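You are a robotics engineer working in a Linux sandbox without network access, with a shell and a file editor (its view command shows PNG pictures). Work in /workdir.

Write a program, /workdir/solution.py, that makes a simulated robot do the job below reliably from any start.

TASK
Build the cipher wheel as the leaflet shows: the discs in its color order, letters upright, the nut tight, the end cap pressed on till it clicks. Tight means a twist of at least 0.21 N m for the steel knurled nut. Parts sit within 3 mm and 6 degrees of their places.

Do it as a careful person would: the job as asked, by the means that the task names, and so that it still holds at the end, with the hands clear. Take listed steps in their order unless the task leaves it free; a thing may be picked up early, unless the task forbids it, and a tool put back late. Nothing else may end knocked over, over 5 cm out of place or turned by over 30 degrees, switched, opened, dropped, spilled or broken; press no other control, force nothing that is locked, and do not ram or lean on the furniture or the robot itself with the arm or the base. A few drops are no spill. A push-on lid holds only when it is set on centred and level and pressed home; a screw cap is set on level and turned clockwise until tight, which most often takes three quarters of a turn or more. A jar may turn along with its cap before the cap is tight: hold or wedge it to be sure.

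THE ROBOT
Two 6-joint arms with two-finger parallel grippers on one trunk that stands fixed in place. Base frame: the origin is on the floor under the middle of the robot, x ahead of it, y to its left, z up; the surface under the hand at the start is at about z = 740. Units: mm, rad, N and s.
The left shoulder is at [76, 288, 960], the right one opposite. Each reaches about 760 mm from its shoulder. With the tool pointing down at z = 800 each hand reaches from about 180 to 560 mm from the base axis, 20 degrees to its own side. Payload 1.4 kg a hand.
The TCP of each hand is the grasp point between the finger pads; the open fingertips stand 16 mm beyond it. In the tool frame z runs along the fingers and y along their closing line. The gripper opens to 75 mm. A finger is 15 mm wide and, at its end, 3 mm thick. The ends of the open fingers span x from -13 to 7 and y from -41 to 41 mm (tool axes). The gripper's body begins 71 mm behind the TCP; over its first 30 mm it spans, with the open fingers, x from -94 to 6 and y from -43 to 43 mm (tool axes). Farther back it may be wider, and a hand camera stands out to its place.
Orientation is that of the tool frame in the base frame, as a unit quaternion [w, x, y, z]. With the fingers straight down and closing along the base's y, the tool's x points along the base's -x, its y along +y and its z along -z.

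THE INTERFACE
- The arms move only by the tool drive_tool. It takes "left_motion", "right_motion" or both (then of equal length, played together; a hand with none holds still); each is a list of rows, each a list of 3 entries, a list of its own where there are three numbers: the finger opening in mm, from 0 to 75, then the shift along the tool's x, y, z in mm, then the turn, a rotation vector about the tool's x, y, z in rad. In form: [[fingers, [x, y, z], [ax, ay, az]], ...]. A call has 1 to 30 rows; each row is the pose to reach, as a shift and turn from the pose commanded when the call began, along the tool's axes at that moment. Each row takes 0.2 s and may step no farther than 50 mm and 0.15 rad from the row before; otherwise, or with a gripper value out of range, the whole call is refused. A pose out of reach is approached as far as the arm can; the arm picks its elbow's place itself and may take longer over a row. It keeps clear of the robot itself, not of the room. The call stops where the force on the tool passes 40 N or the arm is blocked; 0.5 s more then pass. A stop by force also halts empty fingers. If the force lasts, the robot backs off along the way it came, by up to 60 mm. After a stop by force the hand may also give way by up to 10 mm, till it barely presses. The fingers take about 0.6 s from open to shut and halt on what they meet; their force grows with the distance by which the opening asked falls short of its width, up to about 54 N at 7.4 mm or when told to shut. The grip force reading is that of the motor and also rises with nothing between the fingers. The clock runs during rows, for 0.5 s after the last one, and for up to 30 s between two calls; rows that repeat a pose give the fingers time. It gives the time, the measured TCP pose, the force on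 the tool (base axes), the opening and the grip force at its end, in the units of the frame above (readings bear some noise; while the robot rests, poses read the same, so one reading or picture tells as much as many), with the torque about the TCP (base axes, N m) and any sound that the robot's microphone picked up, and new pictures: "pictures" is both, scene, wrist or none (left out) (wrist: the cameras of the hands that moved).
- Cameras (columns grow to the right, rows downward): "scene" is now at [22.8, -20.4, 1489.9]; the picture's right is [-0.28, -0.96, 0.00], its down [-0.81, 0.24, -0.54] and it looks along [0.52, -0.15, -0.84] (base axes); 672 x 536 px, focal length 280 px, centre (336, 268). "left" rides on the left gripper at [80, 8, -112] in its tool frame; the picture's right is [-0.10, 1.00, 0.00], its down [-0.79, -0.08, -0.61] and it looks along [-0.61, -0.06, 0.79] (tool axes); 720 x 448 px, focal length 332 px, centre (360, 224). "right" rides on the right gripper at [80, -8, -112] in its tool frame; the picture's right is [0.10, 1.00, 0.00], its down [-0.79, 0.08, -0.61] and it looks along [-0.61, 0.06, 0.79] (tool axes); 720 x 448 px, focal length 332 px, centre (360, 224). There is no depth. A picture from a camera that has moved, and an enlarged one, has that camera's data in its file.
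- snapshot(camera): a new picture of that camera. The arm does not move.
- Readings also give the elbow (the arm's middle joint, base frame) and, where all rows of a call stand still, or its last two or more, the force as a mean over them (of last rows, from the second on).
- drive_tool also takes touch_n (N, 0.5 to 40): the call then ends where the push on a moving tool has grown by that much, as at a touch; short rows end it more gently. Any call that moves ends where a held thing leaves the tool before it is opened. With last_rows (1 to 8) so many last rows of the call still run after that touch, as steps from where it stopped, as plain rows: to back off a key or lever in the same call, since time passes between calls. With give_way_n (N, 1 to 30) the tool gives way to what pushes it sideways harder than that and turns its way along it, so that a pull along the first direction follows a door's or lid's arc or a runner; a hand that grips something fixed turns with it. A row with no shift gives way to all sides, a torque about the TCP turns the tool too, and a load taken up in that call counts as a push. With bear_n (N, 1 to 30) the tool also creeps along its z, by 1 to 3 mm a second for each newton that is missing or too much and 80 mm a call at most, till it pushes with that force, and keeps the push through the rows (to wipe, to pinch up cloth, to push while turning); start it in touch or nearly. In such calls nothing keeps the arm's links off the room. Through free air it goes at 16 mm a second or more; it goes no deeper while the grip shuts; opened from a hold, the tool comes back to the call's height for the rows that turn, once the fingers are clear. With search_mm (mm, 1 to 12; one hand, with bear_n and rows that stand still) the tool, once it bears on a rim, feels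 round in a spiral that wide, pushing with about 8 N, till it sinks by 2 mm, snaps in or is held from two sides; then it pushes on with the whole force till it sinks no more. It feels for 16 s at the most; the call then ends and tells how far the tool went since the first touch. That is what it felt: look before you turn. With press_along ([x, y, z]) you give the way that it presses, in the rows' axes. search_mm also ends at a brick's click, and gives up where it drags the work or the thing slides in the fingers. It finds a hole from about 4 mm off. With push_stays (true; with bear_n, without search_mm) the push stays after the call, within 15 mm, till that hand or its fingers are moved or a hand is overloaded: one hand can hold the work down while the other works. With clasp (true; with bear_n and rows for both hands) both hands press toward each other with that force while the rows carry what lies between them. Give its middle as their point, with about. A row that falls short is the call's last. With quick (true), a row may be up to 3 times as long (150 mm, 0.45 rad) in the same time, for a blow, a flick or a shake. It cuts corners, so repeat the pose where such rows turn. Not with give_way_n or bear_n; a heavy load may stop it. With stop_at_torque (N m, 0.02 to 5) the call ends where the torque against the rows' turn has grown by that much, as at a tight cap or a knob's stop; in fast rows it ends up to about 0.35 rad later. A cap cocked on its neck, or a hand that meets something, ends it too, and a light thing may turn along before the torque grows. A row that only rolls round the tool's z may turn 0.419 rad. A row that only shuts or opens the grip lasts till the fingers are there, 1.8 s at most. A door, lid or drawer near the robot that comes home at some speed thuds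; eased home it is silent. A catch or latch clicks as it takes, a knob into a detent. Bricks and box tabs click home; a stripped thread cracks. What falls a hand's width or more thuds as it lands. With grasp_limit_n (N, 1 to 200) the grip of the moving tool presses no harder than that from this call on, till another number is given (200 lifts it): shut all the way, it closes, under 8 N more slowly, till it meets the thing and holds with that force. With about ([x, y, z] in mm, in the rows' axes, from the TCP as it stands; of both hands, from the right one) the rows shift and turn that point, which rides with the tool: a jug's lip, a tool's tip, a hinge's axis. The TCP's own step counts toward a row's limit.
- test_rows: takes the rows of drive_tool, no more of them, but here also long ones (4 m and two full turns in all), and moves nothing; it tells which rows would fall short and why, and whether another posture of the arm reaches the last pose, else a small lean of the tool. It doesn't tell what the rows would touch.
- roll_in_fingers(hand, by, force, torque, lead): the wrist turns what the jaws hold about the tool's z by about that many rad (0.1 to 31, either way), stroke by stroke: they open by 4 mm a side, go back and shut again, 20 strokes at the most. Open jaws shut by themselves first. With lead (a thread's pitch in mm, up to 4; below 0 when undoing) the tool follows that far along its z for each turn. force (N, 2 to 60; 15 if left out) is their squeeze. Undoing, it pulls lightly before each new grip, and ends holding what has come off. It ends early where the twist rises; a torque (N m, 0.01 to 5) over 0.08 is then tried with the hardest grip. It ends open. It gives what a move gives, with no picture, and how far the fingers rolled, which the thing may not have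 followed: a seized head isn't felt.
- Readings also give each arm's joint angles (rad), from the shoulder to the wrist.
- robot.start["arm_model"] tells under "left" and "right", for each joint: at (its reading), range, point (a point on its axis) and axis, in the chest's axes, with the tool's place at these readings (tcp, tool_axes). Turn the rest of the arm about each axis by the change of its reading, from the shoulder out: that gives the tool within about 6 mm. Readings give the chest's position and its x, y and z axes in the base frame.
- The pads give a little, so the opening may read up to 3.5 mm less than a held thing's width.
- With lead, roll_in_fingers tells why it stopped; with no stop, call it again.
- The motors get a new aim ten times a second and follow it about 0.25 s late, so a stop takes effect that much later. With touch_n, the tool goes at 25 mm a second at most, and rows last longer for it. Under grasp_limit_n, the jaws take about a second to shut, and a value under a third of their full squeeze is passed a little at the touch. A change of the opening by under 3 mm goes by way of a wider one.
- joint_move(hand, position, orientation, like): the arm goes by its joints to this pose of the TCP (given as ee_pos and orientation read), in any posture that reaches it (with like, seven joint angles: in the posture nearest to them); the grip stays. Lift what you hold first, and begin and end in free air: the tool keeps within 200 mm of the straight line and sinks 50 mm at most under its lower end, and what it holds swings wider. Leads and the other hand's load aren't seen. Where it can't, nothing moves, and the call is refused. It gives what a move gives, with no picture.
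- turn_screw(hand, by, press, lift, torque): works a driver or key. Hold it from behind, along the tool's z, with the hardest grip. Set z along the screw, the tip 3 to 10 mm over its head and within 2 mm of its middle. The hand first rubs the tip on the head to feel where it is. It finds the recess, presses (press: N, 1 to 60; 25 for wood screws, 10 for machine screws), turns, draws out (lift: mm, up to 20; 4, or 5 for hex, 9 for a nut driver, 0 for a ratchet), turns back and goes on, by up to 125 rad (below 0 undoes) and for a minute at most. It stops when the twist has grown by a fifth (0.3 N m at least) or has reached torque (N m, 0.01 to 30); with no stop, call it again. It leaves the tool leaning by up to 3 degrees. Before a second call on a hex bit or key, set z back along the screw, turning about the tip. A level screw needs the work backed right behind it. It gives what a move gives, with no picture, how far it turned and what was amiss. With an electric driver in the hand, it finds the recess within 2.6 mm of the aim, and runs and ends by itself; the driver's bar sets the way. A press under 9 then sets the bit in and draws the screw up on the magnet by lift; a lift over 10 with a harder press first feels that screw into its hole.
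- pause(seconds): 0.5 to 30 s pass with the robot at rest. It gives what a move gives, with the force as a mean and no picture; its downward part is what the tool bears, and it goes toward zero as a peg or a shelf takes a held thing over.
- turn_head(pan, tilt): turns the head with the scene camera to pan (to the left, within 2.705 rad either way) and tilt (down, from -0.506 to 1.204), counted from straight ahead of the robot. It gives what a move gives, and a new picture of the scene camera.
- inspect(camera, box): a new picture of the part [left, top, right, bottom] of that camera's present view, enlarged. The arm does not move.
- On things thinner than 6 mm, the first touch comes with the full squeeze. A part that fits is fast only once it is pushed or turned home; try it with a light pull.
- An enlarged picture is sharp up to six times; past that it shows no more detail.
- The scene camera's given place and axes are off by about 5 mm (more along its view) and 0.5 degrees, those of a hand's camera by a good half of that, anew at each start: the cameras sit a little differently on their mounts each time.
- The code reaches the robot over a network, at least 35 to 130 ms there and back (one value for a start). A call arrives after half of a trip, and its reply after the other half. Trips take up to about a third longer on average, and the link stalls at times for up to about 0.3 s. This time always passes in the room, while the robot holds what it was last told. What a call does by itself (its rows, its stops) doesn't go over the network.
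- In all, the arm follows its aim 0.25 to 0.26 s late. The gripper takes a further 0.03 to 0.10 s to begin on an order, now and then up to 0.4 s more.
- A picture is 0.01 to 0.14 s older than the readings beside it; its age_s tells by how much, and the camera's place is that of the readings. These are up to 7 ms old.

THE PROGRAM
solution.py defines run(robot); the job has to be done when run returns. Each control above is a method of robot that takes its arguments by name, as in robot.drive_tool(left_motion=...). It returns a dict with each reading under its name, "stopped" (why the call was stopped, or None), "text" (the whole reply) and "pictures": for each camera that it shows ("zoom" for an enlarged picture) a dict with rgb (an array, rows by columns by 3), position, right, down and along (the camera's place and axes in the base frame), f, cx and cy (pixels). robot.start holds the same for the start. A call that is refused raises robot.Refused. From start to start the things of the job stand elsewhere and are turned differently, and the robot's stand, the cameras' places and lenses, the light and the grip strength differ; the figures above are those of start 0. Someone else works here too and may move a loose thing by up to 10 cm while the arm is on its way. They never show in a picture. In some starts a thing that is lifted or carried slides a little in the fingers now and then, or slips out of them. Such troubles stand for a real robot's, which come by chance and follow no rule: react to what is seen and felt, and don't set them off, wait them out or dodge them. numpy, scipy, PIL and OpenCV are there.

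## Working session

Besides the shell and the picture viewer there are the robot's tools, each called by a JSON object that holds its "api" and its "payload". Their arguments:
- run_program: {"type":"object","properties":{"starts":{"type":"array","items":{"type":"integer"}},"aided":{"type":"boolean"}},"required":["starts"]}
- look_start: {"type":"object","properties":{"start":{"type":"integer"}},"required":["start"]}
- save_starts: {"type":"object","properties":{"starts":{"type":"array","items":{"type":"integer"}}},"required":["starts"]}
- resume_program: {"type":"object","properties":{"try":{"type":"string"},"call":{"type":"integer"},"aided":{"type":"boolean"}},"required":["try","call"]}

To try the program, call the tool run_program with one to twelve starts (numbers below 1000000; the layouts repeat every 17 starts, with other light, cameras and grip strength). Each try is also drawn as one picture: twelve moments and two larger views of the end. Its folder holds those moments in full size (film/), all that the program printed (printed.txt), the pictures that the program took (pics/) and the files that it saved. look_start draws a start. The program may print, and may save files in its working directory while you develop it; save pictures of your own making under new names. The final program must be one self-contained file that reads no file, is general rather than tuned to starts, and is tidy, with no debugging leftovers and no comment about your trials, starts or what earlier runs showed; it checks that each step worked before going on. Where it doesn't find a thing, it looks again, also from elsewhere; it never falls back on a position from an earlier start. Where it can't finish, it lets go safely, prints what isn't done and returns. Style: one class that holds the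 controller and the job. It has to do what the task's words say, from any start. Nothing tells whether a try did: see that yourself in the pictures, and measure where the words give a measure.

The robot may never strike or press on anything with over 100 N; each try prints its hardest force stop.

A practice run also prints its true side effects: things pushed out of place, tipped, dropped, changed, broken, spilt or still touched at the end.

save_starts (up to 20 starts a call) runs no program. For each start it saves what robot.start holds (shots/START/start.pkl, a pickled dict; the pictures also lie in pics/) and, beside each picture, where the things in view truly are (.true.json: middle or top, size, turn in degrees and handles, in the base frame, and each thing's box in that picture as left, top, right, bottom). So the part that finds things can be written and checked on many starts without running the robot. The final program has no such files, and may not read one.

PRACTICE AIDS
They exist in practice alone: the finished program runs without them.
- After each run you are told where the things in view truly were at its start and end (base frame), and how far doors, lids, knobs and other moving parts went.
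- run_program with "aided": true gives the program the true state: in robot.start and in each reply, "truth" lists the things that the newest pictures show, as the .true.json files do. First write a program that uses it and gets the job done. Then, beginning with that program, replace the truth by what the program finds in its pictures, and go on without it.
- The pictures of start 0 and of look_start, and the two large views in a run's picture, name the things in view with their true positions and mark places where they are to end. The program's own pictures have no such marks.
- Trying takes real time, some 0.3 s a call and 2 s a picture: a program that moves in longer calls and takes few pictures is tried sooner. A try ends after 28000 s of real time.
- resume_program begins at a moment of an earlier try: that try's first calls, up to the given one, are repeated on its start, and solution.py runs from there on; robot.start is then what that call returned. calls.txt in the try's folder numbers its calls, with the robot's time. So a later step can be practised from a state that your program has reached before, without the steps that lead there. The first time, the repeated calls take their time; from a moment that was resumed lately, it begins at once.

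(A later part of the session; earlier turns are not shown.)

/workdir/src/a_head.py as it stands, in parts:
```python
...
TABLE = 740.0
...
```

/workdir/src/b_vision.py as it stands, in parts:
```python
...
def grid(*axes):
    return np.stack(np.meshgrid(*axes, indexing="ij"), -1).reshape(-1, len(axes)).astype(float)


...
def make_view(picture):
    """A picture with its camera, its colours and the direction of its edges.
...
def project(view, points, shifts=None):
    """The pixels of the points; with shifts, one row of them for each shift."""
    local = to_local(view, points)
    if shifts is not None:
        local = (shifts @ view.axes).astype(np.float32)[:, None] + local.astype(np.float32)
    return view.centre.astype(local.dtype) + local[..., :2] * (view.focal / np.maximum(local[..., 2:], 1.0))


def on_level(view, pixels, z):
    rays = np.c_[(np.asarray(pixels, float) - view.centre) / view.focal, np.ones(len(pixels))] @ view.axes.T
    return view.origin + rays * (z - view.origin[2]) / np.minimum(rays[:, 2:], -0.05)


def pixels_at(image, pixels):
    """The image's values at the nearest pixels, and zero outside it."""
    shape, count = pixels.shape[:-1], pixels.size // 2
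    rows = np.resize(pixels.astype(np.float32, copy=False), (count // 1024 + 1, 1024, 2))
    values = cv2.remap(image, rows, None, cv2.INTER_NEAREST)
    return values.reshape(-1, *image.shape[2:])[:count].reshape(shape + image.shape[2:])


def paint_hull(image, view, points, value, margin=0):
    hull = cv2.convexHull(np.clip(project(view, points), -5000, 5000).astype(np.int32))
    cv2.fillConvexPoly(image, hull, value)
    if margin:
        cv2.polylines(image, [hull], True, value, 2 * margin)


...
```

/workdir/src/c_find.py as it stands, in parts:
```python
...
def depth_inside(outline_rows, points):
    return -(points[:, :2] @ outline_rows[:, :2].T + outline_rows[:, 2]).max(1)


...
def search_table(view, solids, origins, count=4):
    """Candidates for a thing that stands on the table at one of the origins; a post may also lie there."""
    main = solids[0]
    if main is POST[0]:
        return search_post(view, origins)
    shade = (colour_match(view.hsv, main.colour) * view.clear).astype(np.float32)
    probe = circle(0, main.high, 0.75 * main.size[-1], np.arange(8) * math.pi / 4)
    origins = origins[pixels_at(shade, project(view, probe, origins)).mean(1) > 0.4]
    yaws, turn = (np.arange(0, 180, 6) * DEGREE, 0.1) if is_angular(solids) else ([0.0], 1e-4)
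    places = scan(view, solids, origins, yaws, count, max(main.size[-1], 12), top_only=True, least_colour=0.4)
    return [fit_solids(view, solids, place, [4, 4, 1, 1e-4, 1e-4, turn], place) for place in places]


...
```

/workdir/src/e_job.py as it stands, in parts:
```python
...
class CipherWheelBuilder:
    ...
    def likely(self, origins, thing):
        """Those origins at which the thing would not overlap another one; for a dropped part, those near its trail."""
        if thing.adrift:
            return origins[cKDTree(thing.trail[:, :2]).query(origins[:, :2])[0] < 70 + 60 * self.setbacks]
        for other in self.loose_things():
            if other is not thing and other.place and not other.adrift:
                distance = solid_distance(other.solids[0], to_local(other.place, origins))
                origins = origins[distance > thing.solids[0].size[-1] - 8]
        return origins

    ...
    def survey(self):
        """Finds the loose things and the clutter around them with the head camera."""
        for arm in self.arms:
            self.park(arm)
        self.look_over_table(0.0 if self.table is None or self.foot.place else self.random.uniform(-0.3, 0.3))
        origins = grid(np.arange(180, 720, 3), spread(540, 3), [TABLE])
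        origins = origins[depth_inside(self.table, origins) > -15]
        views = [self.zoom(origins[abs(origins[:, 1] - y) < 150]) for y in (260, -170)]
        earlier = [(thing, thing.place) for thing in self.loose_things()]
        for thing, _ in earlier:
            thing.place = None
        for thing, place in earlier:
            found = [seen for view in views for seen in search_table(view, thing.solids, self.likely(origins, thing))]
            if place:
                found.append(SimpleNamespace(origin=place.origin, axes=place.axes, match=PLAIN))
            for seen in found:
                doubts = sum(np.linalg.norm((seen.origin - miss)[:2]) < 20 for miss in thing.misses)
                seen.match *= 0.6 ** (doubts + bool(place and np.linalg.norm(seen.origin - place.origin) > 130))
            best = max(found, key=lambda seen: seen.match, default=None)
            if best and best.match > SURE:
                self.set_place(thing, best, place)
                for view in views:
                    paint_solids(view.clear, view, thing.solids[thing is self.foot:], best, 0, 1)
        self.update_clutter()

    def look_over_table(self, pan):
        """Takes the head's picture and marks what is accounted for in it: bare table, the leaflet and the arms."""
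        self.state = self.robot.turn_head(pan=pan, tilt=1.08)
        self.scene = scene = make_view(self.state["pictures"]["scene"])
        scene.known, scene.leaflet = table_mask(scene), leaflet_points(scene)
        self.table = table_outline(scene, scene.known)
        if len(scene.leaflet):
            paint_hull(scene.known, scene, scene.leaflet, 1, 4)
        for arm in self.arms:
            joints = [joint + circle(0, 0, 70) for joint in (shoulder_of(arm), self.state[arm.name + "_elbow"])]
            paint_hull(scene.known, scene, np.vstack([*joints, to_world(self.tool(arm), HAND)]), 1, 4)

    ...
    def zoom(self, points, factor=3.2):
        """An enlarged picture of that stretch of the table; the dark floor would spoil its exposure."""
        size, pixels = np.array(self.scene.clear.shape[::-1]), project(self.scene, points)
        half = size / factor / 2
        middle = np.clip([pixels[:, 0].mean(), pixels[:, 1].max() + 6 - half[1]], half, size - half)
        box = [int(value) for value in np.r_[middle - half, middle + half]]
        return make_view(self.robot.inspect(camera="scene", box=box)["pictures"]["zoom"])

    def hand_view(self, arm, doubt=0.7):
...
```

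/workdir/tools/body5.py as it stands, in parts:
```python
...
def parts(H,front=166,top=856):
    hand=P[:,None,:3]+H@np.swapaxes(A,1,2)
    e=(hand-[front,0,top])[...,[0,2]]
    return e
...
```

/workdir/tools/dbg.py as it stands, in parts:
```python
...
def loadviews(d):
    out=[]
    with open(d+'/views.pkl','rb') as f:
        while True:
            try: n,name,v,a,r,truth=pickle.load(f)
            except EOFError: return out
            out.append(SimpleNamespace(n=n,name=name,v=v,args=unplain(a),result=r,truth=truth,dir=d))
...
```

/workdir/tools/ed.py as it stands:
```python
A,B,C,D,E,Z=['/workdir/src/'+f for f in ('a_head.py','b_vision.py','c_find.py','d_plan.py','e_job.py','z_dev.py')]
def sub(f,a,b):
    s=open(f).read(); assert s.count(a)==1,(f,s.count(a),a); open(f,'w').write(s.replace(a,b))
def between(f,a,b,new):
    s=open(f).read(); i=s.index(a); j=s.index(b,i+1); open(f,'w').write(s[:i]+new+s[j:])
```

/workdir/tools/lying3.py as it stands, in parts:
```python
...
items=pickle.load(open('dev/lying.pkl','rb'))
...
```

View /workdir/view/p1.png

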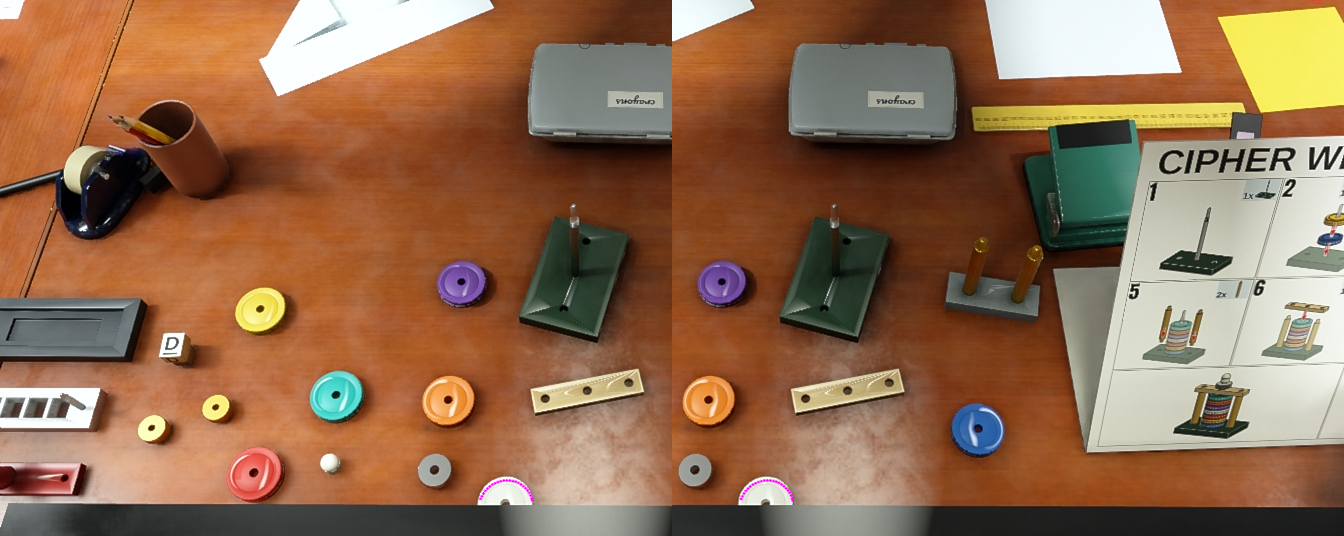

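```bash
cd /workdir && cat > tools/headbench.py <<'EOF'
exec(open('tools/dbg.py').read())
import os, collections
KEY={'green':'foot','grey':'post holder','maple':'bridge','steel':'knurled'}
res=collections.defaultdict(lambda:([],[]))
for d in sorted(glob.glob('runs/0*')):
    if not os.path.exists(d+'/views.pkl'): continue
    try: ev=loadviews(d)
    except Exception: continue
    groups=collections.defaultdict(list)
    for e in ev:
        if e.name=='search_table' and e.v['origin'][2]>1300 and e.truth:
            s=e.args[0][0]
            name='end cap' if s.size==(7.7,) else KEY.get(s.colour,str(s.colour)+' cipher')
            groups[e.n,name].append(e)
    for (n,name),es in groups.items():
        t=[x for x in es[0].truth if name in x['name']]
        if not t: continue
        c=np.array(t[0]['centre'])
        if name!='foot' and c[2]>752: continue
        found=[p for e in es for p in e.result]
        tr=max([p.match for p in found if np.linalg.norm(p.origin[:2]-c[:2])<25],default=0)
        fa=max([p for p in found if np.linalg.norm(p.origin[:2]-c[:2])>=40],key=lambda p:p.match,default=None)
        res[name][0].append(tr);res[name][1].append(fa.match if fa else 0)
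        if tr<0.5 and (name!='foot' or n<20) or fa and fa.match>0.44: print(d,n,name,c,'true %.2f'%tr,'false',fa and ('%.2f'%fa.match,fa.origin[:2]))
for k,(a,b) in res.items(): print(k,len(a),np.percentile(a,[0,5,25,50]),np.percentile(b,[50,95,100]))
EOF
python3 tools/headbench.py | cut -c1-170
```

```text
runs/014_start22 7 white cipher [504.  58. 746.] true 0.84 false ('0.80', array([359.1 , 243.32]))
runs/014_start31 6 white cipher [ 547. -123.  746.] true 0.86 false ('0.82', array([ 431.36, -128.28]))
runs/014_start34 5 white cipher [ 427. -309.  746.] true 0.87 false ('0.85', array([377.87,  86.34]))
runs/014_start34 5 knurled [349.  27. 747.] true 0.82 false ('0.53', array([597.32, 516.7 ]))
runs/014_start35 6 white cipher [342. -38. 746.] true 0.82 false ('0.68', array([247.56, 410.06]))
runs/016_start22 7 white cipher [504.  58. 746.] true 0.84 false ('0.79', array([359.06, 243.33]))
runs/016_start24 6 white cipher [ 408. -107.  746.] true 0.84 false ('0.74', array([365.84, 218.95]))
runs/016_start34 5 white cipher [ 427. -309.  746.] true 0.88 false ('0.83', array([377.86,  86.33]))
runs/016_start34 5 knurled [349.  27. 747.] true 0.81 false ('0.52', array([597.43, 516.62]))
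runs/016_start35 6 white cipher [342. -38. 746.] true 0.82 false ('0.70', array([247.46, 410.01]))
runs/016_start35 24 white cipher [342. -38. 746.] true 0.82 false ('0.70', array([247.46, 410.  ]))
runs/016_start35 36 white cipher [342. -38. 746.] true 0.82 false ('0.69', array([247.49, 410.03]))
runs/018_start36 7 yellow cipher [562. 246. 746.] true 0.00 false None
runs/018_start36 7 white cipher [377. -59. 746.] true 0.86 false ('0.83', array([497.69, 189.55]))
runs/018_start36 7 knurled [445.  71. 747.] true 0.75 false ('0.48', array([552.15, 240.79]))
runs/018_start36 14 yellow cipher [562. 246. 746.] true 0.00 false ('0.49', array([362.32,  81.63]))
runs/018_start36 14 white cipher [377. -59. 746.] true 0.85 false ('0.83', array([497.69, 189.54]))
runs/018_start36 14 orange cipher [367.  84. 746.] true 0.00 false ('0.21', array([ 572.42, -316.8 ]))
runs/018_start36 14 knurled [445.  71. 747.] true 0.75 false ('0.49', array([552.41, 240.9 ]))
runs/018_start36 67 yellow cipher [562. 246. 746.] true 0.00 false None
runs/018_start36 67 white cipher [ 494. -186.  746.] true 0.88 false ('0.83', array([497.69, 189.55]))
runs/018_start36 67 knurled [445.  71. 747.] true 0.76 false ('0.49', array([552.47, 241.01]))
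runs/018_start37 6 white cipher [537. -99. 746.] true 0.85 false ('0.80', array([398.  , 284.63]))
runs/018_start37 13 white cipher [537. -99. 746.] true 0.86 false ('0.80', array([398.01, 284.64]))
runs/018_start38 6 white cipher [ 353. -102.  746.] true 0.84 false ('0.75', array([402.06, 302.27]))
runs/018_start38 6 knurled [314. 188. 747.] true 0.74 false ('0.45', array([ 537.84, -293.64]))
runs/018_start38 15 white cipher [ 353. -102.  746.] true 0.85 false ('0.76', array([402.06, 302.28]))
runs/018_start38 15 knurled [314. 188. 747.] true 0.74 false ('0.46', array([ 537.88, -293.68]))
runs/018_start40 7 white cipher [ 337. -151.  746.] true 0.85 false ('0.70', array([324.86, -54.17]))
runs/018_start40 14 white cipher [ 337. -151.  746.] true 0.85 false ('0.70', array([324.9 , -54.14]))
runs/018_start40 70 white cipher [ 337. -151.  746.] true 0.85 false ('0.70', array([324.89, -54.1 ]))
runs/018_start40 90 white cipher [ 337. -151.  746.] true 0.85 false ('0.71', array([324.89, -54.1 ]))
runs/018_start40 110 white cipher [ 337. -151.  746.] true 0.85 false ('0.70', array([324.91, -54.16]))
runs/018_start40 131 white cipher [ 337. -151.  746.] true 0.85 false ('0.67', array([324.91, -54.15]))
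runs/018_start42 5 white cipher [ 412. -260.  746.] true 0.85 false ('0.80', array([426.33, 148.17]))
runs/018_start42 12 white cipher [ 412. -260.  746.] true 0.85 false ('0.80', array([426.31, 148.17]))
runs/018_start43 5 white cipher [ 344. -171.  746.] true 0.87 false ('0.82', array([490.6 , 318.17]))
runs/018_start43 13 white cipher [ 344. -171.  746.] true 0.87 false ('0.82', array([490.6 , 318.17]))
runs/018_start43 28 white cipher [ 344. -171.  746.] true 0.87 false ('0.81', array([489.42, 318.61]))
runs/018_start43 28 knurled [264. 267. 747.] true 0.77 false ('0.47', array([ 647.84, -372.08]))
runs/018_start43 35 white cipher [ 344. -171.  746.] true 0.87 false ('0.81', array([489.95, 318.42]))
runs/018_start44 7 white cipher [ 441. -136.  746.] true 0.85 false ('0.76', array([375.35, 250.78]))
runs/018_start44 14 white cipher [ 441. -136.  746.] true 0.85 false ('0.76', array([375.34, 250.81]))
runs/018_start52 6 white cipher [342. -38. 746.] true 0.85 false ('0.71', array([244.58, 405.93]))
runs/018_start52 6 knurled [257. 300. 747.] true 0.74 false ('0.49', array([ 611.46, -307.01]))
runs/018_start52 15 white cipher [342. -38. 746.] true 0.85 false ('0.70', array([244.59, 405.96]))
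runs/021_start36 7 white cipher [377. -59. 746.] true 0.86 false ('0.82', array([497.55, 189.44]))
runs/021_start36 14 white cipher [377. -59. 746.] true 0.86 false ('0.82', array([497.55, 189.43]))
runs/021_start40 7 white cipher [ 337. -151.  746.] true 0.84 false ('0.64', array([324.78, -54.36]))
runs/021_start40 14 white cipher [ 337. -151.  746.] true 0.85 false ('0.64', array([324.84, -54.36]))
runs/021_start43 5 white cipher [ 344. -171.  746.] true 0.87 false ('0.81', array([490.61, 318.19]))
runs/021_start43 14 white cipher [ 344. -171.  746.] true 0.87 false ('0.81', array([490.59, 318.22]))
runs/021_start45 6 white cipher [ 345. -164.  746.] true 0.86 false ('0.81', array([ 420.66, -139.48]))
runs/021_start45 16 white cipher [ 345. -164.  746.] true 0.85 false ('0.80', array([ 420.63, -139.47]))
runs/021_start46 6 white cipher [188.  73. 746.] true 0.28 false ('0.74', array([227.92, 239.  ]))
runs/021_start46 15 white cipher [188.  73. 746.] true 0.28 false ('0.74', array([227.92, 238.98]))
runs/021_start46 50 white cipher [188.  73. 746.] true 0.28 false ('0.76', array([227.93, 238.99]))
runs/021_start46 60 white cipher [188.  73. 746.] true 0.28 false ('0.74', array([227.92, 238.99]))
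runs/021_start46 67 white cipher [188.  73. 746.] true 0.28 false ('0.74', array([227.91, 238.98]))
runs/021_start46 74 white cipher [188.  73. 746.] true 0.28 false ('0.75', array([227.94, 238.99]))
runs/021_start47 7 white cipher [460. -72. 746.] true 0.83 false ('0.79', array([ 313.96, -142.73]))
runs/021_start47 15 white cipher [460. -72. 746.] true 0.84 false ('0.80', array([ 314.03, -142.77]))
runs/021_start48 6 white cipher [ 547. -123.  746.] true 0.84 false ('0.79', array([ 437.91, -123.39]))
runs/021_start48 13 white cipher [ 547. -123.  746.] true 0.84 false ('0.79', array([ 437.89, -123.39]))
runs/021_start48 39 white cipher [ 547. -123.  746.] true 0.84 false ('0.79', array([ 437.9 , -123.39]))
runs/021_start48 54 white cipher [ 547. -123.  746.] true 0.84 false ('0.79', array([ 437.9 , -123.39]))
runs/021_start48 69 white cipher [ 547. -123.  746.] true 0.84 false ('0.79', array([ 437.9 , -123.39]))
runs/021_start48 83 white cipher [ 547. -123.  746.] true 0.84 false ('0.79', array([ 437.89, -123.4 ]))
runs/021_start52 6 white cipher [342. -38. 746.] true 0.86 false ('0.71', array([244.73, 405.99]))
runs/021_start52 6 knurled [257. 300. 747.] true 0.77 false ('0.51', array([ 611.39, -306.97]))
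runs/021_start52 15 white cipher [342. -38. 746.] true 0.86 false ('0.72', array([244.73, 405.97]))
runs/021_start52 15 knurled [257. 300. 747.] true 0.77 false ('0.51', array([ 611.4 , -306.99]))
runs/021_start52 126 knurled [257. 300. 747.] true 0.77 false ('0.51', array([ 611.4 , -306.99]))
runs/021_start52 160 knurled [257. 300. 747.] true 0.77 false ('0.51', array([ 611.45, -307.01]))
runs/021_start52 182 knurled [269. 278. 747.] true 0.76 false ('0.51', array([ 611.45, -307.02]))
runs/022_start39 7 end cap [358. 237. 750.] true 0.81 false ('0.45', array([445.02, 389.35]))
runs/022_start39 18 end cap [358. 237. 750.] true 0.81 false ('0.45', array([445.02, 389.36]))
runs/022_start41 7 end cap [365. 213. 750.] true 0.76 false ('0.49', array([498.08, 358.26]))
runs/022_start41 14 end cap [365. 213. 750.] true 0.76 false ('0.49', array([498.1 , 358.29]))
runs/022_start46 6 white cipher [188.  73. 746.] true 0.28 false ('0.28', array([ 570.53, -339.05]))
runs/022_start46 6 end cap [224. 232. 750.] true 0.71 false ('0.48', array([ 561.56, -346.46]))
runs/022_start46 16 white cipher [188.  73. 746.] true 0.27 false ('0.28', array([ 570.75, -339.24]))
runs/022_start46 16 end cap [224. 232. 750.] true 0.71 false ('0.47', array([ 561.55, -346.48]))
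runs/022_start46 59 white cipher [188.  73. 746.] true 0.27 false ('0.28', array([ 570.54, -339.09]))
runs/022_start46 59 end cap [224. 232. 750.] true 0.71 false ('0.48', array([ 561.57, -346.47]))
runs/022_start46 69 white cipher [188.  73. 746.] true 0.28 false ('0.28', array([ 570.8, -339.3]))
runs/022_start46 69 end cap [224. 232. 750.] true 0.71 false ('0.49', array([ 561.59, -346.48]))
runs/022_start46 91 white cipher [188.  73. 746.] true 0.28 false ('0.28', array([ 570.79, -339.27]))
runs/022_start46 91 end cap [224. 232. 750.] true 0.72 false ('0.49', array([ 561.58, -346.49]))
runs/022_start46 103 white cipher [188.  73. 746.] true 0.27 false ('0.29', array([ 570.83, -339.39]))
runs/022_start46 103 end cap [224. 232. 750.] true 0.71 false ('0.47', array([ 561.56, -346.49]))
runs/022_start46 116 white cipher [188.  73. 746.] true 0.27 false ('0.28', array([ 570.57, -339.13]))
runs/022_start46 116 end cap [224. 232. 750.] true 0.71 false ('0.48', array([ 561.61, -346.5 ]))
runs/022_start46 127 white cipher [188.  73. 746.] true 0.27 false ('0.28', array([ 570.55, -339.13]))
runs/022_start46 127 end cap [224. 232. 750.] true 0.71 false ('0.48', array([ 561.57, -346.45]))
runs/022_start46 139 white cipher [188.  73. 746.] true 0.28 false ('0.28', array([ 570.56, -339.14]))
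runs/022_start46 139 end cap [224. 232. 750.] true 0.71 false ('0.47', array([ 561.55, -346.46]))
runs/022_start48 6 end cap [ 435. -126.  750.] true 0.76 false ('0.49', array([548.58, 302.04]))
runs/022_start48 13 end cap [ 435. -126.  750.] true 0.76 false ('0.47', array([548.55, 302.05]))
runs/022_start49 7 end cap [311. 222. 750.] true 0.70 false ('0.58', array([ 526.92, -443.88]))
runs/022_start49 15 end cap [311. 222. 750.] true 0.70 false ('0.58', array([ 526.95, -443.91]))
runs/022_start49 272 end cap [311. 222. 750.] true 0.70 false ('0.58', array([ 524.45, -443.33]))
runs/022_start50 7 end cap [267. 110. 750.] true 0.76 false ('0.46', array([436.78, 347.94]))
runs/022_start50 16 end cap [267. 110. 750.] true 0.76 false ('0.45', array([436.98, 347.86]))
runs/022_start51 6 knurled [349.  27. 747.] true 0.83 false ('0.55', array([590.1 , 513.76]))
runs/022_start51 6 end cap [378.  93. 750.] true 0.78 false ('0.47', array([490.49, 239.9 ]))
runs/022_start51 13 knurled [349.  27. 747.] true 0.83 false ('0.55', array([590.1 , 513.85]))
runs/022_start51 13 end cap [378.  93. 750.] true 0.78 false ('0.46', array([490.51, 239.94]))
runs/022_start51 138 knurled [349.  27. 747.] true 0.83 false ('0.56', array([590.13, 513.85]))
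runs/022_start51 138 end cap [378.  93. 750.] true 0.78 false ('0.46', array([490.48, 239.98]))
runs/022_start54 7 end cap [397. 287. 750.] true 0.76 false ('0.45', array([508.67, 403.45]))
runs/022_start54 14 end cap [397. 287. 750.] true 0.76 false ('0.44', array([508.36, 403.24]))
runs/022_start54 17 end cap [397. 287. 750.] true 0.76 false ('0.44', array([508.37, 403.25]))
runs/022_start54 26 end cap [397. 287. 750.] true 0.76 false ('0.44', array([508.39, 403.28]))
runs/023_start2004 7 end cap [311. 222. 750.] true 0.77 false ('0.64', array([ 535.74, -463.85]))
runs/023_start2004 16 end cap [311. 222. 750.] true 0.77 false ('0.65', array([ 535.73, -463.84]))
runs/023_start2004 86 knurled [349.  10. 747.] true 0.00 false ('0.39', array([383.86, 335.93]))
runs/023_start2004 86 end cap [374. 136. 750.] true 0.78 false ('0.61', array([ 535.64, -463.81]))
runs/023_start2010 6 end cap [403. 305. 750.] true 0.74 false ('0.59', array([ 546.49, -285.21]))
runs/023_start2011 6 end cap [358. 237. 750.] true 0.78 false ('0.51', array([ 640.98, -344.13]))
runs/023_start2011 14 end cap [358. 237. 750.] true 0.78 false ('0.51', array([ 640.93, -344.  ]))
runs/023_start2011 75 bridge [322.  71. 752.] true 0.14 false ('0.25', array([ 433.96, -218.31]))
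runs/023_start2011 75 teal cipher [397. 153. 746.] true 0.06 false ('0.21', array([ 611.54, -276.59]))
runs/024_start55 6 knurled [314. 188. 747.] true 0.74 false ('0.50', array([ 563.6 , -286.92]))
runs/024_start55 6 end cap [403. 306. 750.] true 0.74 false ('0.52', array([ 563.57, -284.59]))
runs/024_start55 15 knurled [314. 188. 747.] true 0.75 false ('0.49', array([ 563.67, -286.95]))
runs/024_start55 15 end cap [403. 306. 750.] true 0.74 false ('0.53', array([ 563.55, -284.59]))
runs/024_start55 52 knurled [314. 188. 747.] true 0.75 false ('0.50', array([ 563.64, -286.94]))
runs/024_start55 52 end cap [403. 306. 750.] true 0.73 false ('0.53', array([ 563.55, -284.59]))
runs/024_start55 137 knurled [314. 188. 747.] true 0.75 false ('0.50', array([ 563.65, -286.94]))
runs/024_start55 137 end cap [403. 306. 750.] true 0.73 false ('0.52', array([ 563.55, -284.58]))
runs/024_start55 256 knurled [314. 188. 747.] true 0.75 false ('0.52', array([ 613.98, -298.34]))
runs/024_start56 7 end cap [358. 237. 750.] true 0.75 false ('0.51', array([ 652.21, -364.2 ]))
runs/024_start56 16 end cap [358. 237. 750.] true 0.75 false ('0.52', array([ 652.2 , -364.16]))
runs/024_start56 55 end cap [358. 237. 750.] true 0.75 false ('0.52', array([ 652.2 , -364.17]))
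runs/024_start56 66 end cap [358. 237. 750.] true 0.75 false ('0.52', array([ 652.17, -364.15]))
runs/024_start56 93 end cap [358. 237. 750.] true 0.75 false ('0.51', array([ 652.22, -364.18]))
runs/024_start56 166 end cap [358. 237. 750.] true 0.77 false ('0.51', array([ 652.18, -364.17]))
runs/024_start56 194 end cap [358. 237. 750.] true 0.75 false ('0.51', array([ 652.17, -364.11]))
runs/024_start56 222 end cap [358. 237. 750.] true 0.75 false ('0.51', array([ 652.14, -364.08]))
runs/024_start56 249 end cap [358. 237. 750.] true 0.75 false ('0.50', array([ 652.17, -364.15]))
runs/024_start56 276 end cap [358. 237. 750.] true 0.75 false ('0.51', array([ 652.17, -364.11]))
runs/024_start57 6 end cap [324. -53. 750.] true 0.72 false ('0.55', array([ 712.09, -440.08]))
runs/024_start57 13 end cap [324. -53. 750.] true 0.73 false ('0.56', array([ 712.08, -440.11]))
runs/024_start57 37 end cap [324. -53. 750.] true 0.73 false ('0.56', array([ 712.08, -440.1 ]))
runs/024_start57 187 end cap [324. -53. 750.] true 0.73 false ('0.56', array([ 712.07, -440.12]))
runs/024_start57 244 end cap [324. -53. 750.] true 0.73 false ('0.56', array([ 712.08, -440.12]))
runs/024_start57 296 end cap [324. -53. 750.] true 0.73 false ('0.54', array([ 712.08, -440.1 ]))
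runs/024_start57 354 end cap [324. -53. 750.] true 0.73 false ('0.56', array([ 712.06, -440.12]))
runs/024_start57 412 end cap [324. -53. 750.] true 0.73 false ('0.56', array([ 712.09, -440.08]))
runs/024_start59 6 end cap [441. 145. 750.] true 0.81 false ('0.47', array([537.91, 296.13]))
runs/024_start59 13 end cap [441. 145. 750.] true 0.81 false ('0.47', array([538.06, 296.2 ]))
runs/024_start63 6 white cipher [188.  73. 746.] true 0.47 false ('0.24', array([ 552.48, -342.95]))
< truncated lines 154-159 >
...2, -406.99]))
runs/024_start63 54 end cap [224. 232. 750.] true 0.70 false ('0.58', array([ 520.26, -413.37]))
runs/024_start63 65 white cipher [188.  73. 746.] true 0.47 false ('0.28', array([ 525.9 , -407.01]))
runs/024_start63 65 end cap [224. 232. 750.] true 0.70 false ('0.58', array([ 520.27, -413.36]))
runs/024_start67 7 end cap [267. 110. 750.] true 0.79 false ('0.52', array([ 658.18, -448.39]))
runs/024_start67 15 end cap [267. 110. 750.] true 0.79 false ('0.47', array([447.06, 349.11]))
runs/024_start67 169 end cap [267. 110. 750.] true 0.79 false ('0.47', array([447.05, 349.08]))
runs/024_start67 187 end cap [267. 110. 750.] true 0.79 false ('0.52', array([ 658.38, -448.15]))
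runs/024_start67 204 end cap [267. 110. 750.] true 0.80 false ('0.52', array([ 689.09, -448.85]))
runs/024_start67 240 end cap [267. 110. 750.] true 0.80 false ('0.53', array([ 688.94, -448.61]))
runs/024_start67 257 end cap [267. 110. 750.] true 0.77 false ('0.44', array([447.51, 349.46]))
runs/024_start69 6 knurled [257. 300. 747.] true 0.77 false ('0.48', array([ 604.89, -307.7 ]))
runs/024_start69 6 end cap [242. 408. 750.] true 0.67 false ('0.52', array([ 603.99, -305.05]))
runs/024_start69 15 knurled [257. 300. 747.] true 0.77 false ('0.49', array([ 604.92, -307.72]))
runs/024_start69 15 end cap [242. 408. 750.] true 0.67 false ('0.53', array([ 604.05, -305.08]))
runs/024_start70 7 end cap [503. 193. 750.] true 0.79 false ('0.49', array([543.74, 352.36]))
runs/024_start70 14 end cap [503. 193. 750.] true 0.79 false ('0.49', array([543.71, 352.36]))
runs/024_start70 84 end cap [503. 193. 750.] true 0.78 false ('0.49', array([543.79, 352.32]))
runs/024_start70 93 end cap [503. 193. 750.] true 0.78 false ('0.49', array([543.75, 352.33]))
runs/024_start70 106 end cap [503. 193. 750.] true 0.78 false ('0.48', array([543.27, 353.19]))
runs/024_start70 116 end cap [503. 193. 750.] true 0.78 false ('0.49', array([543.76, 352.34]))
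runs/024_start70 123 end cap [503. 193. 750.] true 0.78 false ('0.50', array([543.91, 352.25]))
runs/025_start3000 46 yellow cipher [587. 189. 746.] true 0.00 false ('0.29', array([ 483.85, -194.87]))
runs/025_start3001 7 end cap [493. 325. 750.] true 0.79 false ('0.52', array([ 654.91, -374.38]))
runs/025_start3001 15 end cap [493. 325. 750.] true 0.79 false ('0.51', array([ 654.84, -374.35]))
runs/025_start3001 39 end cap [493. 325. 750.] true 0.79 false ('0.51', array([ 654.82, -374.34]))
runs/025_start3001 39 yellow cipher [518. 212. 746.] true 0.00 false ('0.51', array([512.88, -83.26]))
runs/025_start3002 48 yellow cipher [545. 228. 746.] true 0.00 false ('0.38', array([470.77, -80.31]))
runs/025_start3003 6 foot [391. -45. 810.] true 0.47 false ('0.23', array([ 564.29, -396.38]))
runs/025_start3003 6 end cap [ 422. -138.  750.] true 0.78 false ('0.46', array([389.55, 288.58]))
runs/025_start3003 16 foot [391. -45. 810.] true 0.50 false ('0.22', array([ 566.46, -396.49]))
runs/025_start3003 28 yellow cipher [246. 156. 746.] true 0.00 false None
runs/025_start3004 6 end cap [224. 232. 750.] true 0.74 false ('0.57', array([ 550.38, -355.21]))
runs/025_start3004 15 end cap [224. 232. 750.] true 0.75 false ('0.56', array([ 550.35, -355.37]))
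runs/025_start3004 32 end cap [224. 232. 750.] true 0.75 false ('0.56', array([ 493.61, -427.52]))
runs/025_start3004 45 end cap [224. 232. 750.] true 0.75 false ('0.57', array([ 493.67, -427.5 ]))
runs/025_start3004 45 yellow cipher [377. 323. 746.] true 0.00 false ('0.48', array([417.19, -74.7 ]))
runs/025_start3005 7 bridge [337.  39. 745.] true 0.80 false ('0.57', array([327.54,  79.83]))
runs/025_start3005 7 end cap [ 307. -145.  750.] true 0.77 false ('0.45', array([498.4 , 406.58]))
runs/025_start3005 15 bridge [337.  39. 745.] true 0.80 false ('0.57', array([327.59,  79.77]))
runs/025_start3005 15 end cap [ 307. -145.  750.] true 0.78 false ('0.47', array([498.43, 406.52]))
runs/025_start3005 38 end cap [ 307. -145.  750.] true 0.78 false ('0.45', array([498.4 , 406.55]))
runs/025_start3005 82 end cap [ 307. -145.  750.] true 0.78 false ('0.45', array([498.41, 406.55]))
runs/025_start3005 82 yellow cipher [433.  87. 746.] true 0.19 false ('0.26', array([396.14, -37.12]))
runs/025_start3005 95 end cap [ 307. -145.  750.] true 0.78 false ('0.48', array([498.42, 406.53]))
runs/025_start3005 101 end cap [ 307. -145.  750.] true 0.78 false ('0.48', array([498.46, 406.59]))
runs/025_start3005 120 end cap [ 307. -145.  750.] true 0.77 false ('0.46', array([497.49, 406.63]))
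runs/025_start3005 141 end cap [ 307. -145.  750.] true 0.79 false ('0.46', array([498.17, 406.5 ]))
runs/025_start3005 161 end cap [ 307. -145.  750.] true 0.78 false ('0.45', array([498.73, 406.62]))
runs/025_start3005 184 end cap [ 307. -145.  750.] true 0.78 false ('0.45', array([497.76, 406.75]))
runs/025_start3005 206 end cap [ 307. -145.  750.] true 0.78 false ('0.47', array([498.11, 406.56]))
runs/026_start3000 44 yellow cipher [587. 189. 746.] true 0.00 false ('0.47', array([ 528.23, -132.89]))
runs/026_start3000 58 yellow cipher [587. 189. 746.] true 0.00 false ('0.49', array([ 528.1 , -132.96]))
runs/026_start3000 79 yellow cipher [587. 189. 746.] true 0.00 false ('0.44', array([527.98, 137.19]))
runs/026_start3000 90 yellow cipher [587. 189. 746.] true 0.00 false ('0.36', array([556.72, 161.84]))
runs/026_start3000 126 yellow cipher [588. 190. 746.] true 0.00 false None
runs/026_start3001 7 end cap [493. 325. 750.] true 0.76 false ('0.49', array([ 654.63, -374.27]))
runs/026_start3001 14 end cap [493. 325. 750.] true 0.76 false ('0.50', array([ 654.64, -374.26]))
runs/026_start3001 37 end cap [493. 325. 750.] true 0.77 false ('0.49', array([ 654.65, -374.28]))
runs/026_start3001 37 yellow cipher [518. 212. 746.] true 0.00 false ('0.44', array([483.91,  17.01]))
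runs/026_start3001 82 end cap [493. 325. 750.] true 0.76 false ('0.50', array([ 654.63, -374.27]))
runs/026_start3001 82 yellow cipher [518. 212. 746.] true 0.00 false ('0.46', array([396.32, -85.46]))
runs/026_start3001 105 end cap [493. 325. 750.] true 0.76 false ('0.49', array([ 654.64, -374.28]))
runs/026_start3001 105 yellow cipher [518. 212. 746.] true 0.00 false ('0.43', array([298.97, 364.92]))
runs/026_start3002 47 yellow cipher [545. 228. 746.] true 0.00 false None
runs/026_start3002 70 yellow cipher [545. 228. 746.] true 0.00 false ('0.51', array([385.16, -72.36]))
runs/026_start3004 6 end cap [224. 232. 750.] true 0.73 false ('0.53', array([ 550.32, -355.24]))
runs/026_start3004 13 end cap [224. 232. 750.] true 0.72 false ('0.57', array([ 550.37, -355.33]))
runs/026_start3004 26 end cap [224. 232. 750.] true 0.73 false ('0.56', array([ 550.34, -355.35]))
runs/026_start3004 26 yellow cipher [377. 323. 746.] true 0.00 false None
runs/026_start3004 87 end cap [224. 232. 750.] true 0.73 false ('0.56', array([ 550.34, -355.3 ]))
runs/026_start3004 116 end cap [224. 232. 750.] true 0.72 false ('0.53', array([ 550.28, -355.25]))
runs/026_start3004 128 end cap [224. 232. 750.] true 0.71 false ('0.56', array([ 550.32, -355.29]))
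runs/026_start3004 141 end cap [224. 232. 750.] true 0.72 false ('0.56', array([ 550.31, -355.3 ]))
runs/026_start3004 155 end cap [224. 232. 750.] true 0.72 false ('0.55', array([ 550.3 , -355.29]))
runs/026_start3004 168 end cap [224. 232. 750.] true 0.72 false ('0.56', array([ 550.34, -355.33]))
runs/026_start3004 182 end cap [224. 232. 750.] true 0.71 false ('0.53', array([ 550.3 , -355.24]))
runs/026_start3004 195 end cap [224. 232. 750.] true 0.72 false ('0.53', array([ 550.44, -355.17]))
runs/026_start3005 7 bridge [337.  39. 745.] true 0.81 false ('0.58', array([327.59,  79.63]))
runs/026_start3005 7 end cap [ 307. -145.  750.] true 0.79 false ('0.48', array([498.56, 406.48]))
runs/026_start3005 14 bridge [337.  39. 745.] true 0.81 false ('0.58', array([327.6 ,  79.65]))
runs/026_start3005 14 end cap [ 307. -145.  750.] true 0.79 false ('0.48', array([498.56, 406.47]))
runs/026_start3005 37 end cap [ 307. -145.  750.] true 0.79 false ('0.48', array([498.54, 406.49]))
runs/026_start3005 79 end cap [ 307. -145.  750.] true 0.79 false ('0.48', array([498.58, 406.51]))
runs/026_start3005 79 yellow cipher [433.  87. 746.] true 0.00 false ('0.37', array([412.68,  17.71]))
runs/026_start3005 112 end cap [ 307. -145.  750.] true 0.79 false ('0.48', array([498.57, 406.5 ]))
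runs/026_start3005 130 end cap [ 307. -145.  750.] true 0.80 false ('0.48', array([498.57, 406.48]))
runs/026_start3005 137 end cap [ 307. -145.  750.] true 0.80 false ('0.48', array([498.59, 406.51]))
runs/026_start3005 158 end cap [ 307. -145.  750.] true 0.79 false ('0.48', array([498.58, 406.54]))
runs/026_start3005 176 end cap [ 307. -145.  750.] true 0.80 false ('0.48', array([498.58, 406.51]))
runs/026_start3005 194 end cap [ 307. -145.  750.] true 0.79 false ('0.48', array([498.59, 406.5 ]))
runs/028_start3005 7 bridge [337.  39. 745.] true 0.81 false ('0.56', array([327.52,  79.78]))
runs/028_start3005 7 end cap [ 307. -145.  750.] true 0.78 false ('0.46', array([498.46, 406.61]))
runs/028_start3005 14 bridge [337.  39. 745.] true 0.81 false ('0.57', array([327.52,  79.78]))
runs/028_start3005 14 end cap [ 307. -145.  750.] true 0.79 false ('0.45', array([498.48, 406.64]))
runs/029_start3004 6 end cap [224. 232. 750.] true 0.73 false ('0.55', array([ 550.15, -355.5 ]))
runs/029_start3004 13 end cap [224. 232. 750.] true 0.74 false ('0.55', array([ 550.1 , -355.53]))
runs/030_start3004 6 end cap [224. 232. 750.] true 0.71 false ('0.56', array([ 550.19, -355.59]))
runs/030_start3004 13 end cap [224. 232. 750.] true 0.71 false ('0.54', array([ 550.13, -355.52]))
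runs/030_start3004 26 end cap [224. 232. 750.] true 0.71 false ('0.55', array([ 550.2 , -355.59]))
runs/030_start3005 7 bridge [337.  39. 745.] true 0.81 false ('0.58', array([327.59,  79.64]))
runs/030_start3005 7 end cap [ 307. -145.  750.] true 0.79 false ('0.48', array([498.54, 406.44]))
runs/030_start3005 14 bridge [337.  39. 745.] true 0.81 false ('0.58', array([327.6 ,  79.64]))
runs/030_start3005 14 end cap [ 307. -145.  750.] true 0.79 false ('0.48', array([498.55, 406.46]))
runs/030_start3005 67 end cap [ 307. -145.  750.] true 0.79 false ('0.48', array([498.56, 406.5 ]))
runs/030_start3006 5 end cap [ 435. -126.  750.] true 0.78 false ('0.46', array([537.52, 287.5 ]))
runs/030_start3006 12 end cap [ 435. -126.  750.] true 0.77 false ('0.46', array([537.48, 287.5 ]))
runs/030_start3006 43 end cap [ 396. -159.  750.] true 0.79 false ('0.45', array([537.42, 287.54]))
runs/030_start3006 106 end cap [ 396. -159.  750.] true 0.78 false ('0.46', array([537.5 , 287.45]))
runs/031_start3004 6 end cap [224. 232. 750.] true 0.74 false ('0.57', array([ 550.44, -355.63]))
runs/031_start3004 13 end cap [224. 232. 750.] true 0.75 false ('0.57', array([ 550.47, -355.61]))
runs/031_start3006 5 end cap [ 435. -126.  750.] true 0.78 false ('0.46', array([537.52, 287.5 ]))
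runs/031_start3006 12 end cap [ 435. -126.  750.] true 0.79 false ('0.46', array([537.48, 287.49]))
runs/032_start102 5 knurled [349.  27. 747.] true 0.82 false ('0.49', array([590.96, 527.35]))
runs/032_start102 5 end cap [378.  93. 750.] true 0.77 false ('0.50', array([489.77, 253.15]))
runs/032_start102 12 knurled [349.  27. 747.] true 0.82 false ('0.49', array([590.93, 527.37]))
runs/032_start102 12 end cap [378.  93. 750.] true 0.77 false ('0.47', array([489.71, 253.01]))
runs/032_start102 162 end cap [378.  93. 750.] true 0.77 false ('0.50', array([489.76, 253.19]))
runs/032_start104 7 end cap [503. 193. 750.] true 0.78 false ('0.53', array([558.99, 349.11]))
runs/032_start104 14 end cap [503. 193. 750.] true 0.78 false ('0.50', array([559.1 , 349.13]))
runs/032_start105 7 end cap [397. 287. 750.] true 0.79 false ('0.47', array([491.56, 403.91]))
runs/032_start106 6 knurled [314. 188. 747.] true 0.74 false ('0.47', array([ 548.18, -298.19]))
runs/032_start106 6 end cap [403. 306. 750.] true 0.70 false ('0.59', array([ 547.91, -294.9 ]))
runs/032_start106 14 knurled [314. 188. 747.] true 0.74 false ('0.47', array([ 548.18, -298.2 ]))
runs/032_start106 14 end cap [403. 306. 750.] true 0.70 false ('0.59', array([ 547.85, -294.87]))
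runs/032_start107 6 end cap [358. 237. 750.] true 0.78 false ('0.54', array([ 652.17, -354.02]))
runs/032_start107 13 end cap [358. 237. 750.] true 0.78 false ('0.54', array([ 652.15, -353.99]))
runs/032_start108 6 end cap [324. -53. 750.] true 0.66 false ('0.49', array([499.6, 358.7]))
runs/032_start108 13 end cap [324. -53. 750.] true 0.71 false ('0.48', array([499.59, 358.7 ]))
runs/032_start109 6 end cap [365. 213. 750.] true 0.72 false ('0.56', array([ 697.06, -443.89]))
runs/032_start109 13 end cap [365. 213. 750.] true 0.72 false ('0.57', array([ 697.1 , -443.87]))
runs/032_start109 164 end cap [365. 213. 750.] true 0.73 false ('0.57', array([ 697.1 , -443.88]))
runs/033_start110 5 end cap [441. 145. 750.] true 0.80 false ('0.48', array([528.56, 299.45]))
runs/033_start110 12 end cap [441. 145. 750.] true 0.81 false ('0.48', array([528.44, 299.44]))
runs/033_start111 6 end cap [492. 325. 750.] true 0.79 false ('0.52', array([ 658.32, -394.88]))
runs/033_start111 13 end cap [492. 325. 750.] true 0.76 false ('0.53', array([ 658.32, -394.88]))
runs/033_start111 33 end cap [492. 325. 750.] true 0.79 false ('0.53', array([ 658.3 , -394.88]))
runs/033_start113 6 end cap [ 422. -138.  750.] true 0.80 false ('0.45', array([340.37, 458.47]))
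runs/033_start113 13 end cap [ 422. -138.  750.] true 0.79 false ('0.45', array([340.37, 458.47]))
runs/033_start114 6 white cipher [188.  73. 746.] true 0.00 false ('0.30', array([ 572.11, -346.29]))
runs/033_start114 13 white cipher [188.  73. 746.] true 0.00 false ('0.30', array([ 570.16, -349.07]))
runs/033_start116 6 end cap [ 435. -126.  750.] true 0.77 false ('0.51', array([544.71, 308.29]))
runs/033_start116 13 end cap [ 435. -126.  750.] true 0.78 false ('0.50', array([544.72, 308.28]))
runs/033_start117 7 end cap [311. 222. 750.] true 0.74 false ('0.59', array([ 534.67, -460.11]))
runs/033_start117 14 end cap [311. 222. 750.] true 0.74 false ('0.59', array([ 534.68, -460.11]))
runs/033_start118 7 end cap [267. 110. 750.] true 0.79 false ('0.47', array([436.22, 352.47]))
runs/033_start118 14 end cap [267. 110. 750.] true 0.80 false ('0.47', array([436.26, 352.49]))
foot 310 [0.   0.38 0.56 0.62] [0.15 0.23 0.32]
bridge 271 [0.14 0.74 0.78 0.81] [0.29 0.38 0.58]
blue cipher 141 [0.78 0.79 0.81 0.84] [0.   0.15 0.19]
yellow cipher 167 [0.   0.   0.79 0.8 ] [0.1  0.44 0.51]
red cipher 157 [0.57 0.68 0.72 0.76] [0.2  0.27 0.31]
white cipher 166 [0.   0.28 0.83 0.84] [0.31 0.82 0.85]
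purple cipher 171 [0.76 0.79 0.81 0.83] [0. 0. 0.]
orange cipher 172 [0.   0.7  0.73 0.77] [0.22 0.29 0.31]
teal cipher 179 [0.06 0.8  0.82 0.84] [0.19 0.24 0.25]
knurled 292 [0.   0.69 0.71 0.74] [0.38 0.49 0.56]
end cap 218 [0.55 0.7  0.73 0.76] [0.48 0.58 0.65]
```

```bash
cd /workdir && python3 - <<'EOF'
exec(open('tools/ed.py').read())
sub(E, '''        """Those origins at which the thing would not overlap another one; for a dropped part, those near its trail."""
''', '''        """Those origins at which the thing would not overlap another one; for a dropped part, those near its trail.

        Places behind the leaflet are left out, as its drawings look like the parts.
        """
        origins = origins[pixels_at(self.scene.behind_leaflet, project(self.scene, origins)) == 0]
''')
sub(E, '''        if len(scene.leaflet):
            paint_hull(scene.known, scene, scene.leaflet, 1, 4)
''', '''        scene.behind_leaflet = np.zeros_like(scene.known)
        if len(scene.leaflet):
            paint_hull(scene.behind_leaflet, scene, scene.leaflet, 1, 4)
        scene.known |= scene.behind_leaflet
''')
sub(E, '''        return make_view(self.robot.inspect(camera="scene", box=box)["pictures"]["zoom"])
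''', '''        view = make_view(self.robot.inspect(camera="scene", box=box)["pictures"]["zoom"])
        ground = on_level(view, grid(*map(np.arange, view.clear.shape))[:, ::-1], TABLE)
        view.clear &= depth_inside(self.table[-1:], ground).reshape(view.clear.shape) > 0
        return view
''')
sub(E, '''        origins = origins[depth_inside(self.table, origins) > -15]
''', '''        origins = origins[depth_inside(self.table, origins) > -20]
''')
sub(C, '''.mean(1) > 0.4]
    yaws, turn''', '''.mean(1) > 0.25]
    yaws, turn''')
sub(C, '''top_only=True, least_colour=0.4)''', '''top_only=True, least_colour=0.25)''')
EOF
ls runs/033_start114/pics | head -20; ls runs/024_start63/ ; cat tools/mock.py | head -60
```

```text
000_left.json
000_left.png
000_right.json
000_right.png
000_scene.json
000_scene.png
005_scene.json
005_scene.png
006_zoom.json
006_zoom.png
007_zoom.json
007_zoom.png
008_left.json
008_left.png
012_right.json
012_right.png
015_scene.json
015_scene.png
016_zoom.json
016_zoom.png
calls.txt
film.png
log.pkl
log.txt
printed.txt
solution.py
views
views.pkl
"""Kinematic dry run of the planner on the true layouts."""
exec(open('/workdir/tools/dbg.py').read())
np.set_printoptions(precision=0)
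def layout(i):
    out=[];on=False
    for l in open('/workdir/view/layouts.txt'):
        if l.startswith('=='): on=int(l.split()[1])==i;continue
        if on:
            name=l[:l.index('[')].strip();p=l.replace('[','|').replace(']','|').split('|')
            out.append((name,np.array(eval(p[1])),np.array(eval(p[3])),float(p[4].split()[0])))
    return out
class Rob:
    Refused=KeyError
    def __init__(s,i):
        d=[d for d in sorted(glob.glob('/workdir/runs/018_*')+glob.glob('/workdir/runs/02[12]_*')) if int(d.split('start')[-1])%17==i][-1];s.files=[f for f in sorted(glob.glob(d+'/pics/*.png')) if '/000' not in f];s.start=dict(load(d)[0][2],pictures={});s.el=next(r for n,nm,r,k in load(d) if nm=='turn_head');s.s={k:v for k,v in s.start.items() if k!='pictures'};s.s['pictures']={};s.t=0;s.worst=(99,99);s.width=0;s.calls=0;s.pics=0
    def pic(s):
        f=s.files.pop(0);j=json.load(open(f[:-3]+'json'));j['rgb']=cv2.imread(f)[...,::-1].copy();return dict(s.s,pictures={f.split('_')[-1][:-4]:j})
    def turn_head(s,**k): return dict(s.pic(),left_elbow=s.el['left_elbow'],right_elbow=s.el['right_elbow'])
    inspect=turn_head
    def drive_tool(s,pictures,about=(0,0,0),**kw):
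        h='left' if 'left_motion' in kw else 'right';rows=kw[h+'_motion'];assert len(rows)<=30
        p=np.array(s.s[h+'_ee_pos']);R=qm(s.s[h+'_orientation']);arm=[a for a in s.b.arms if a.name==h][0]
        last=(p,R);P=[]
        for g,d,w in rows:
            R2=R@turned(w);p2=p+R@(np.array(d)+about)-R2@about
            roll=abs(np.array(w)[:2]).max()<1e-9
            assert np.linalg.norm(p2-last[0])<=50 and Rotation.from_matrix(last[1].T@R2).magnitude()<=(.419 if roll else .15),(p2-last[0],w)
            last=(p2,R2);P.append(pose_of(arm,frame(p2+arm.shift,axes=arm.lean@R2)))
        P=np.array(P);m=reach_margin(arm,P).min()
        c=clearance(P,s.b.obstacles(),arm.held.width if arm.held else max(g,arm.opening),arm.held.solids if arm.held else (),arm.grip).min() if s.routing else 99
        if m<0 or c<(8 if 'post' not in s.step else 3):
            O=s.b.obstacles();args=(arm.held.width if arm.held else max(g,arm.opening),arm.held.solids if arm.held else (),arm.grip)
            k=clearance(P,O,*args).argmin();O=O[np.linalg.norm(O-P[k,:3],axis=1)<260];o=O[np.argmin([clearance(P[k:k+1],q[None],*args)[0] for q in O])]
            s.notes.append('%s m%.0f c%.0f row %d/%d at %s obs %s'%(s.step,m,c,k,len(P),P[k]*[1,1,1,57,57,57],o))
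        q=Rotation.from_matrix(R2).as_quat();s.t+=len(rows)*.2+.5;s.calls+=1;s.pics+=pictures!='none'
        s.s=dict(s.s);s.s.update({h+'_ee_pos':list(p2),h+'_orientation':[q[3],*q[:3]],h+'_finger_gap':max(g,s.width if g==0 else 0),'stopped':None,'heard':'snap','left_moment':[0,0,.4],'right_moment':[0,0,.4]})
        if 'stop_at_torque' in kw and s.b.nut_height<114.2: s.s['stopped']='torque'
        return s.s
class B(CipherWheelBuilder):
    def survey(s):
        if s.table is None: super().survey()
        for a in s.arms: s.park(a)
    def sight(s,*a,**k): return SimpleNamespace()
    def measure_errors(s,arm):
        s.travel(arm,s.viewpoint(arm,s.foot.place.origin),75);return np.eye(3),np.zeros(3)
    def go_round(s,*a):
        s.robot.routing=True;super().go_round(*a);s.robot.routing=False
    def grasp(s,arm,part,pl): s.robot.width=part.width;super().grasp(arm,part,pl)
    def feel_down(s,arm,depth,force,look=False):
        if arm.held:
            o=s.held_place(arm).origin;floor=arm.held.seat if s.foot.place and np.linalg.norm((o-s.foot.place.origin)[:2])<45 else 0
            room=o[2]-TABLE-floor
        else: room=s.tip_height(arm)
        super().feel_down(arm,min(depth,room),force,look);return room<depth
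    def add(s,part): s.robot.step=part.name;super().add(part)
    def take(s,part,pl):
        last=[]
        def p2(): last.append(pl());return last[-1]
        a=super().take(part,p2);r=last[-1]
        if r: s.out.append('%s:%s%d/%.0f'%(part.name[:3],r.arm.name[0].upper(),round(r.take[4]/DEGREE),r.cost))
```

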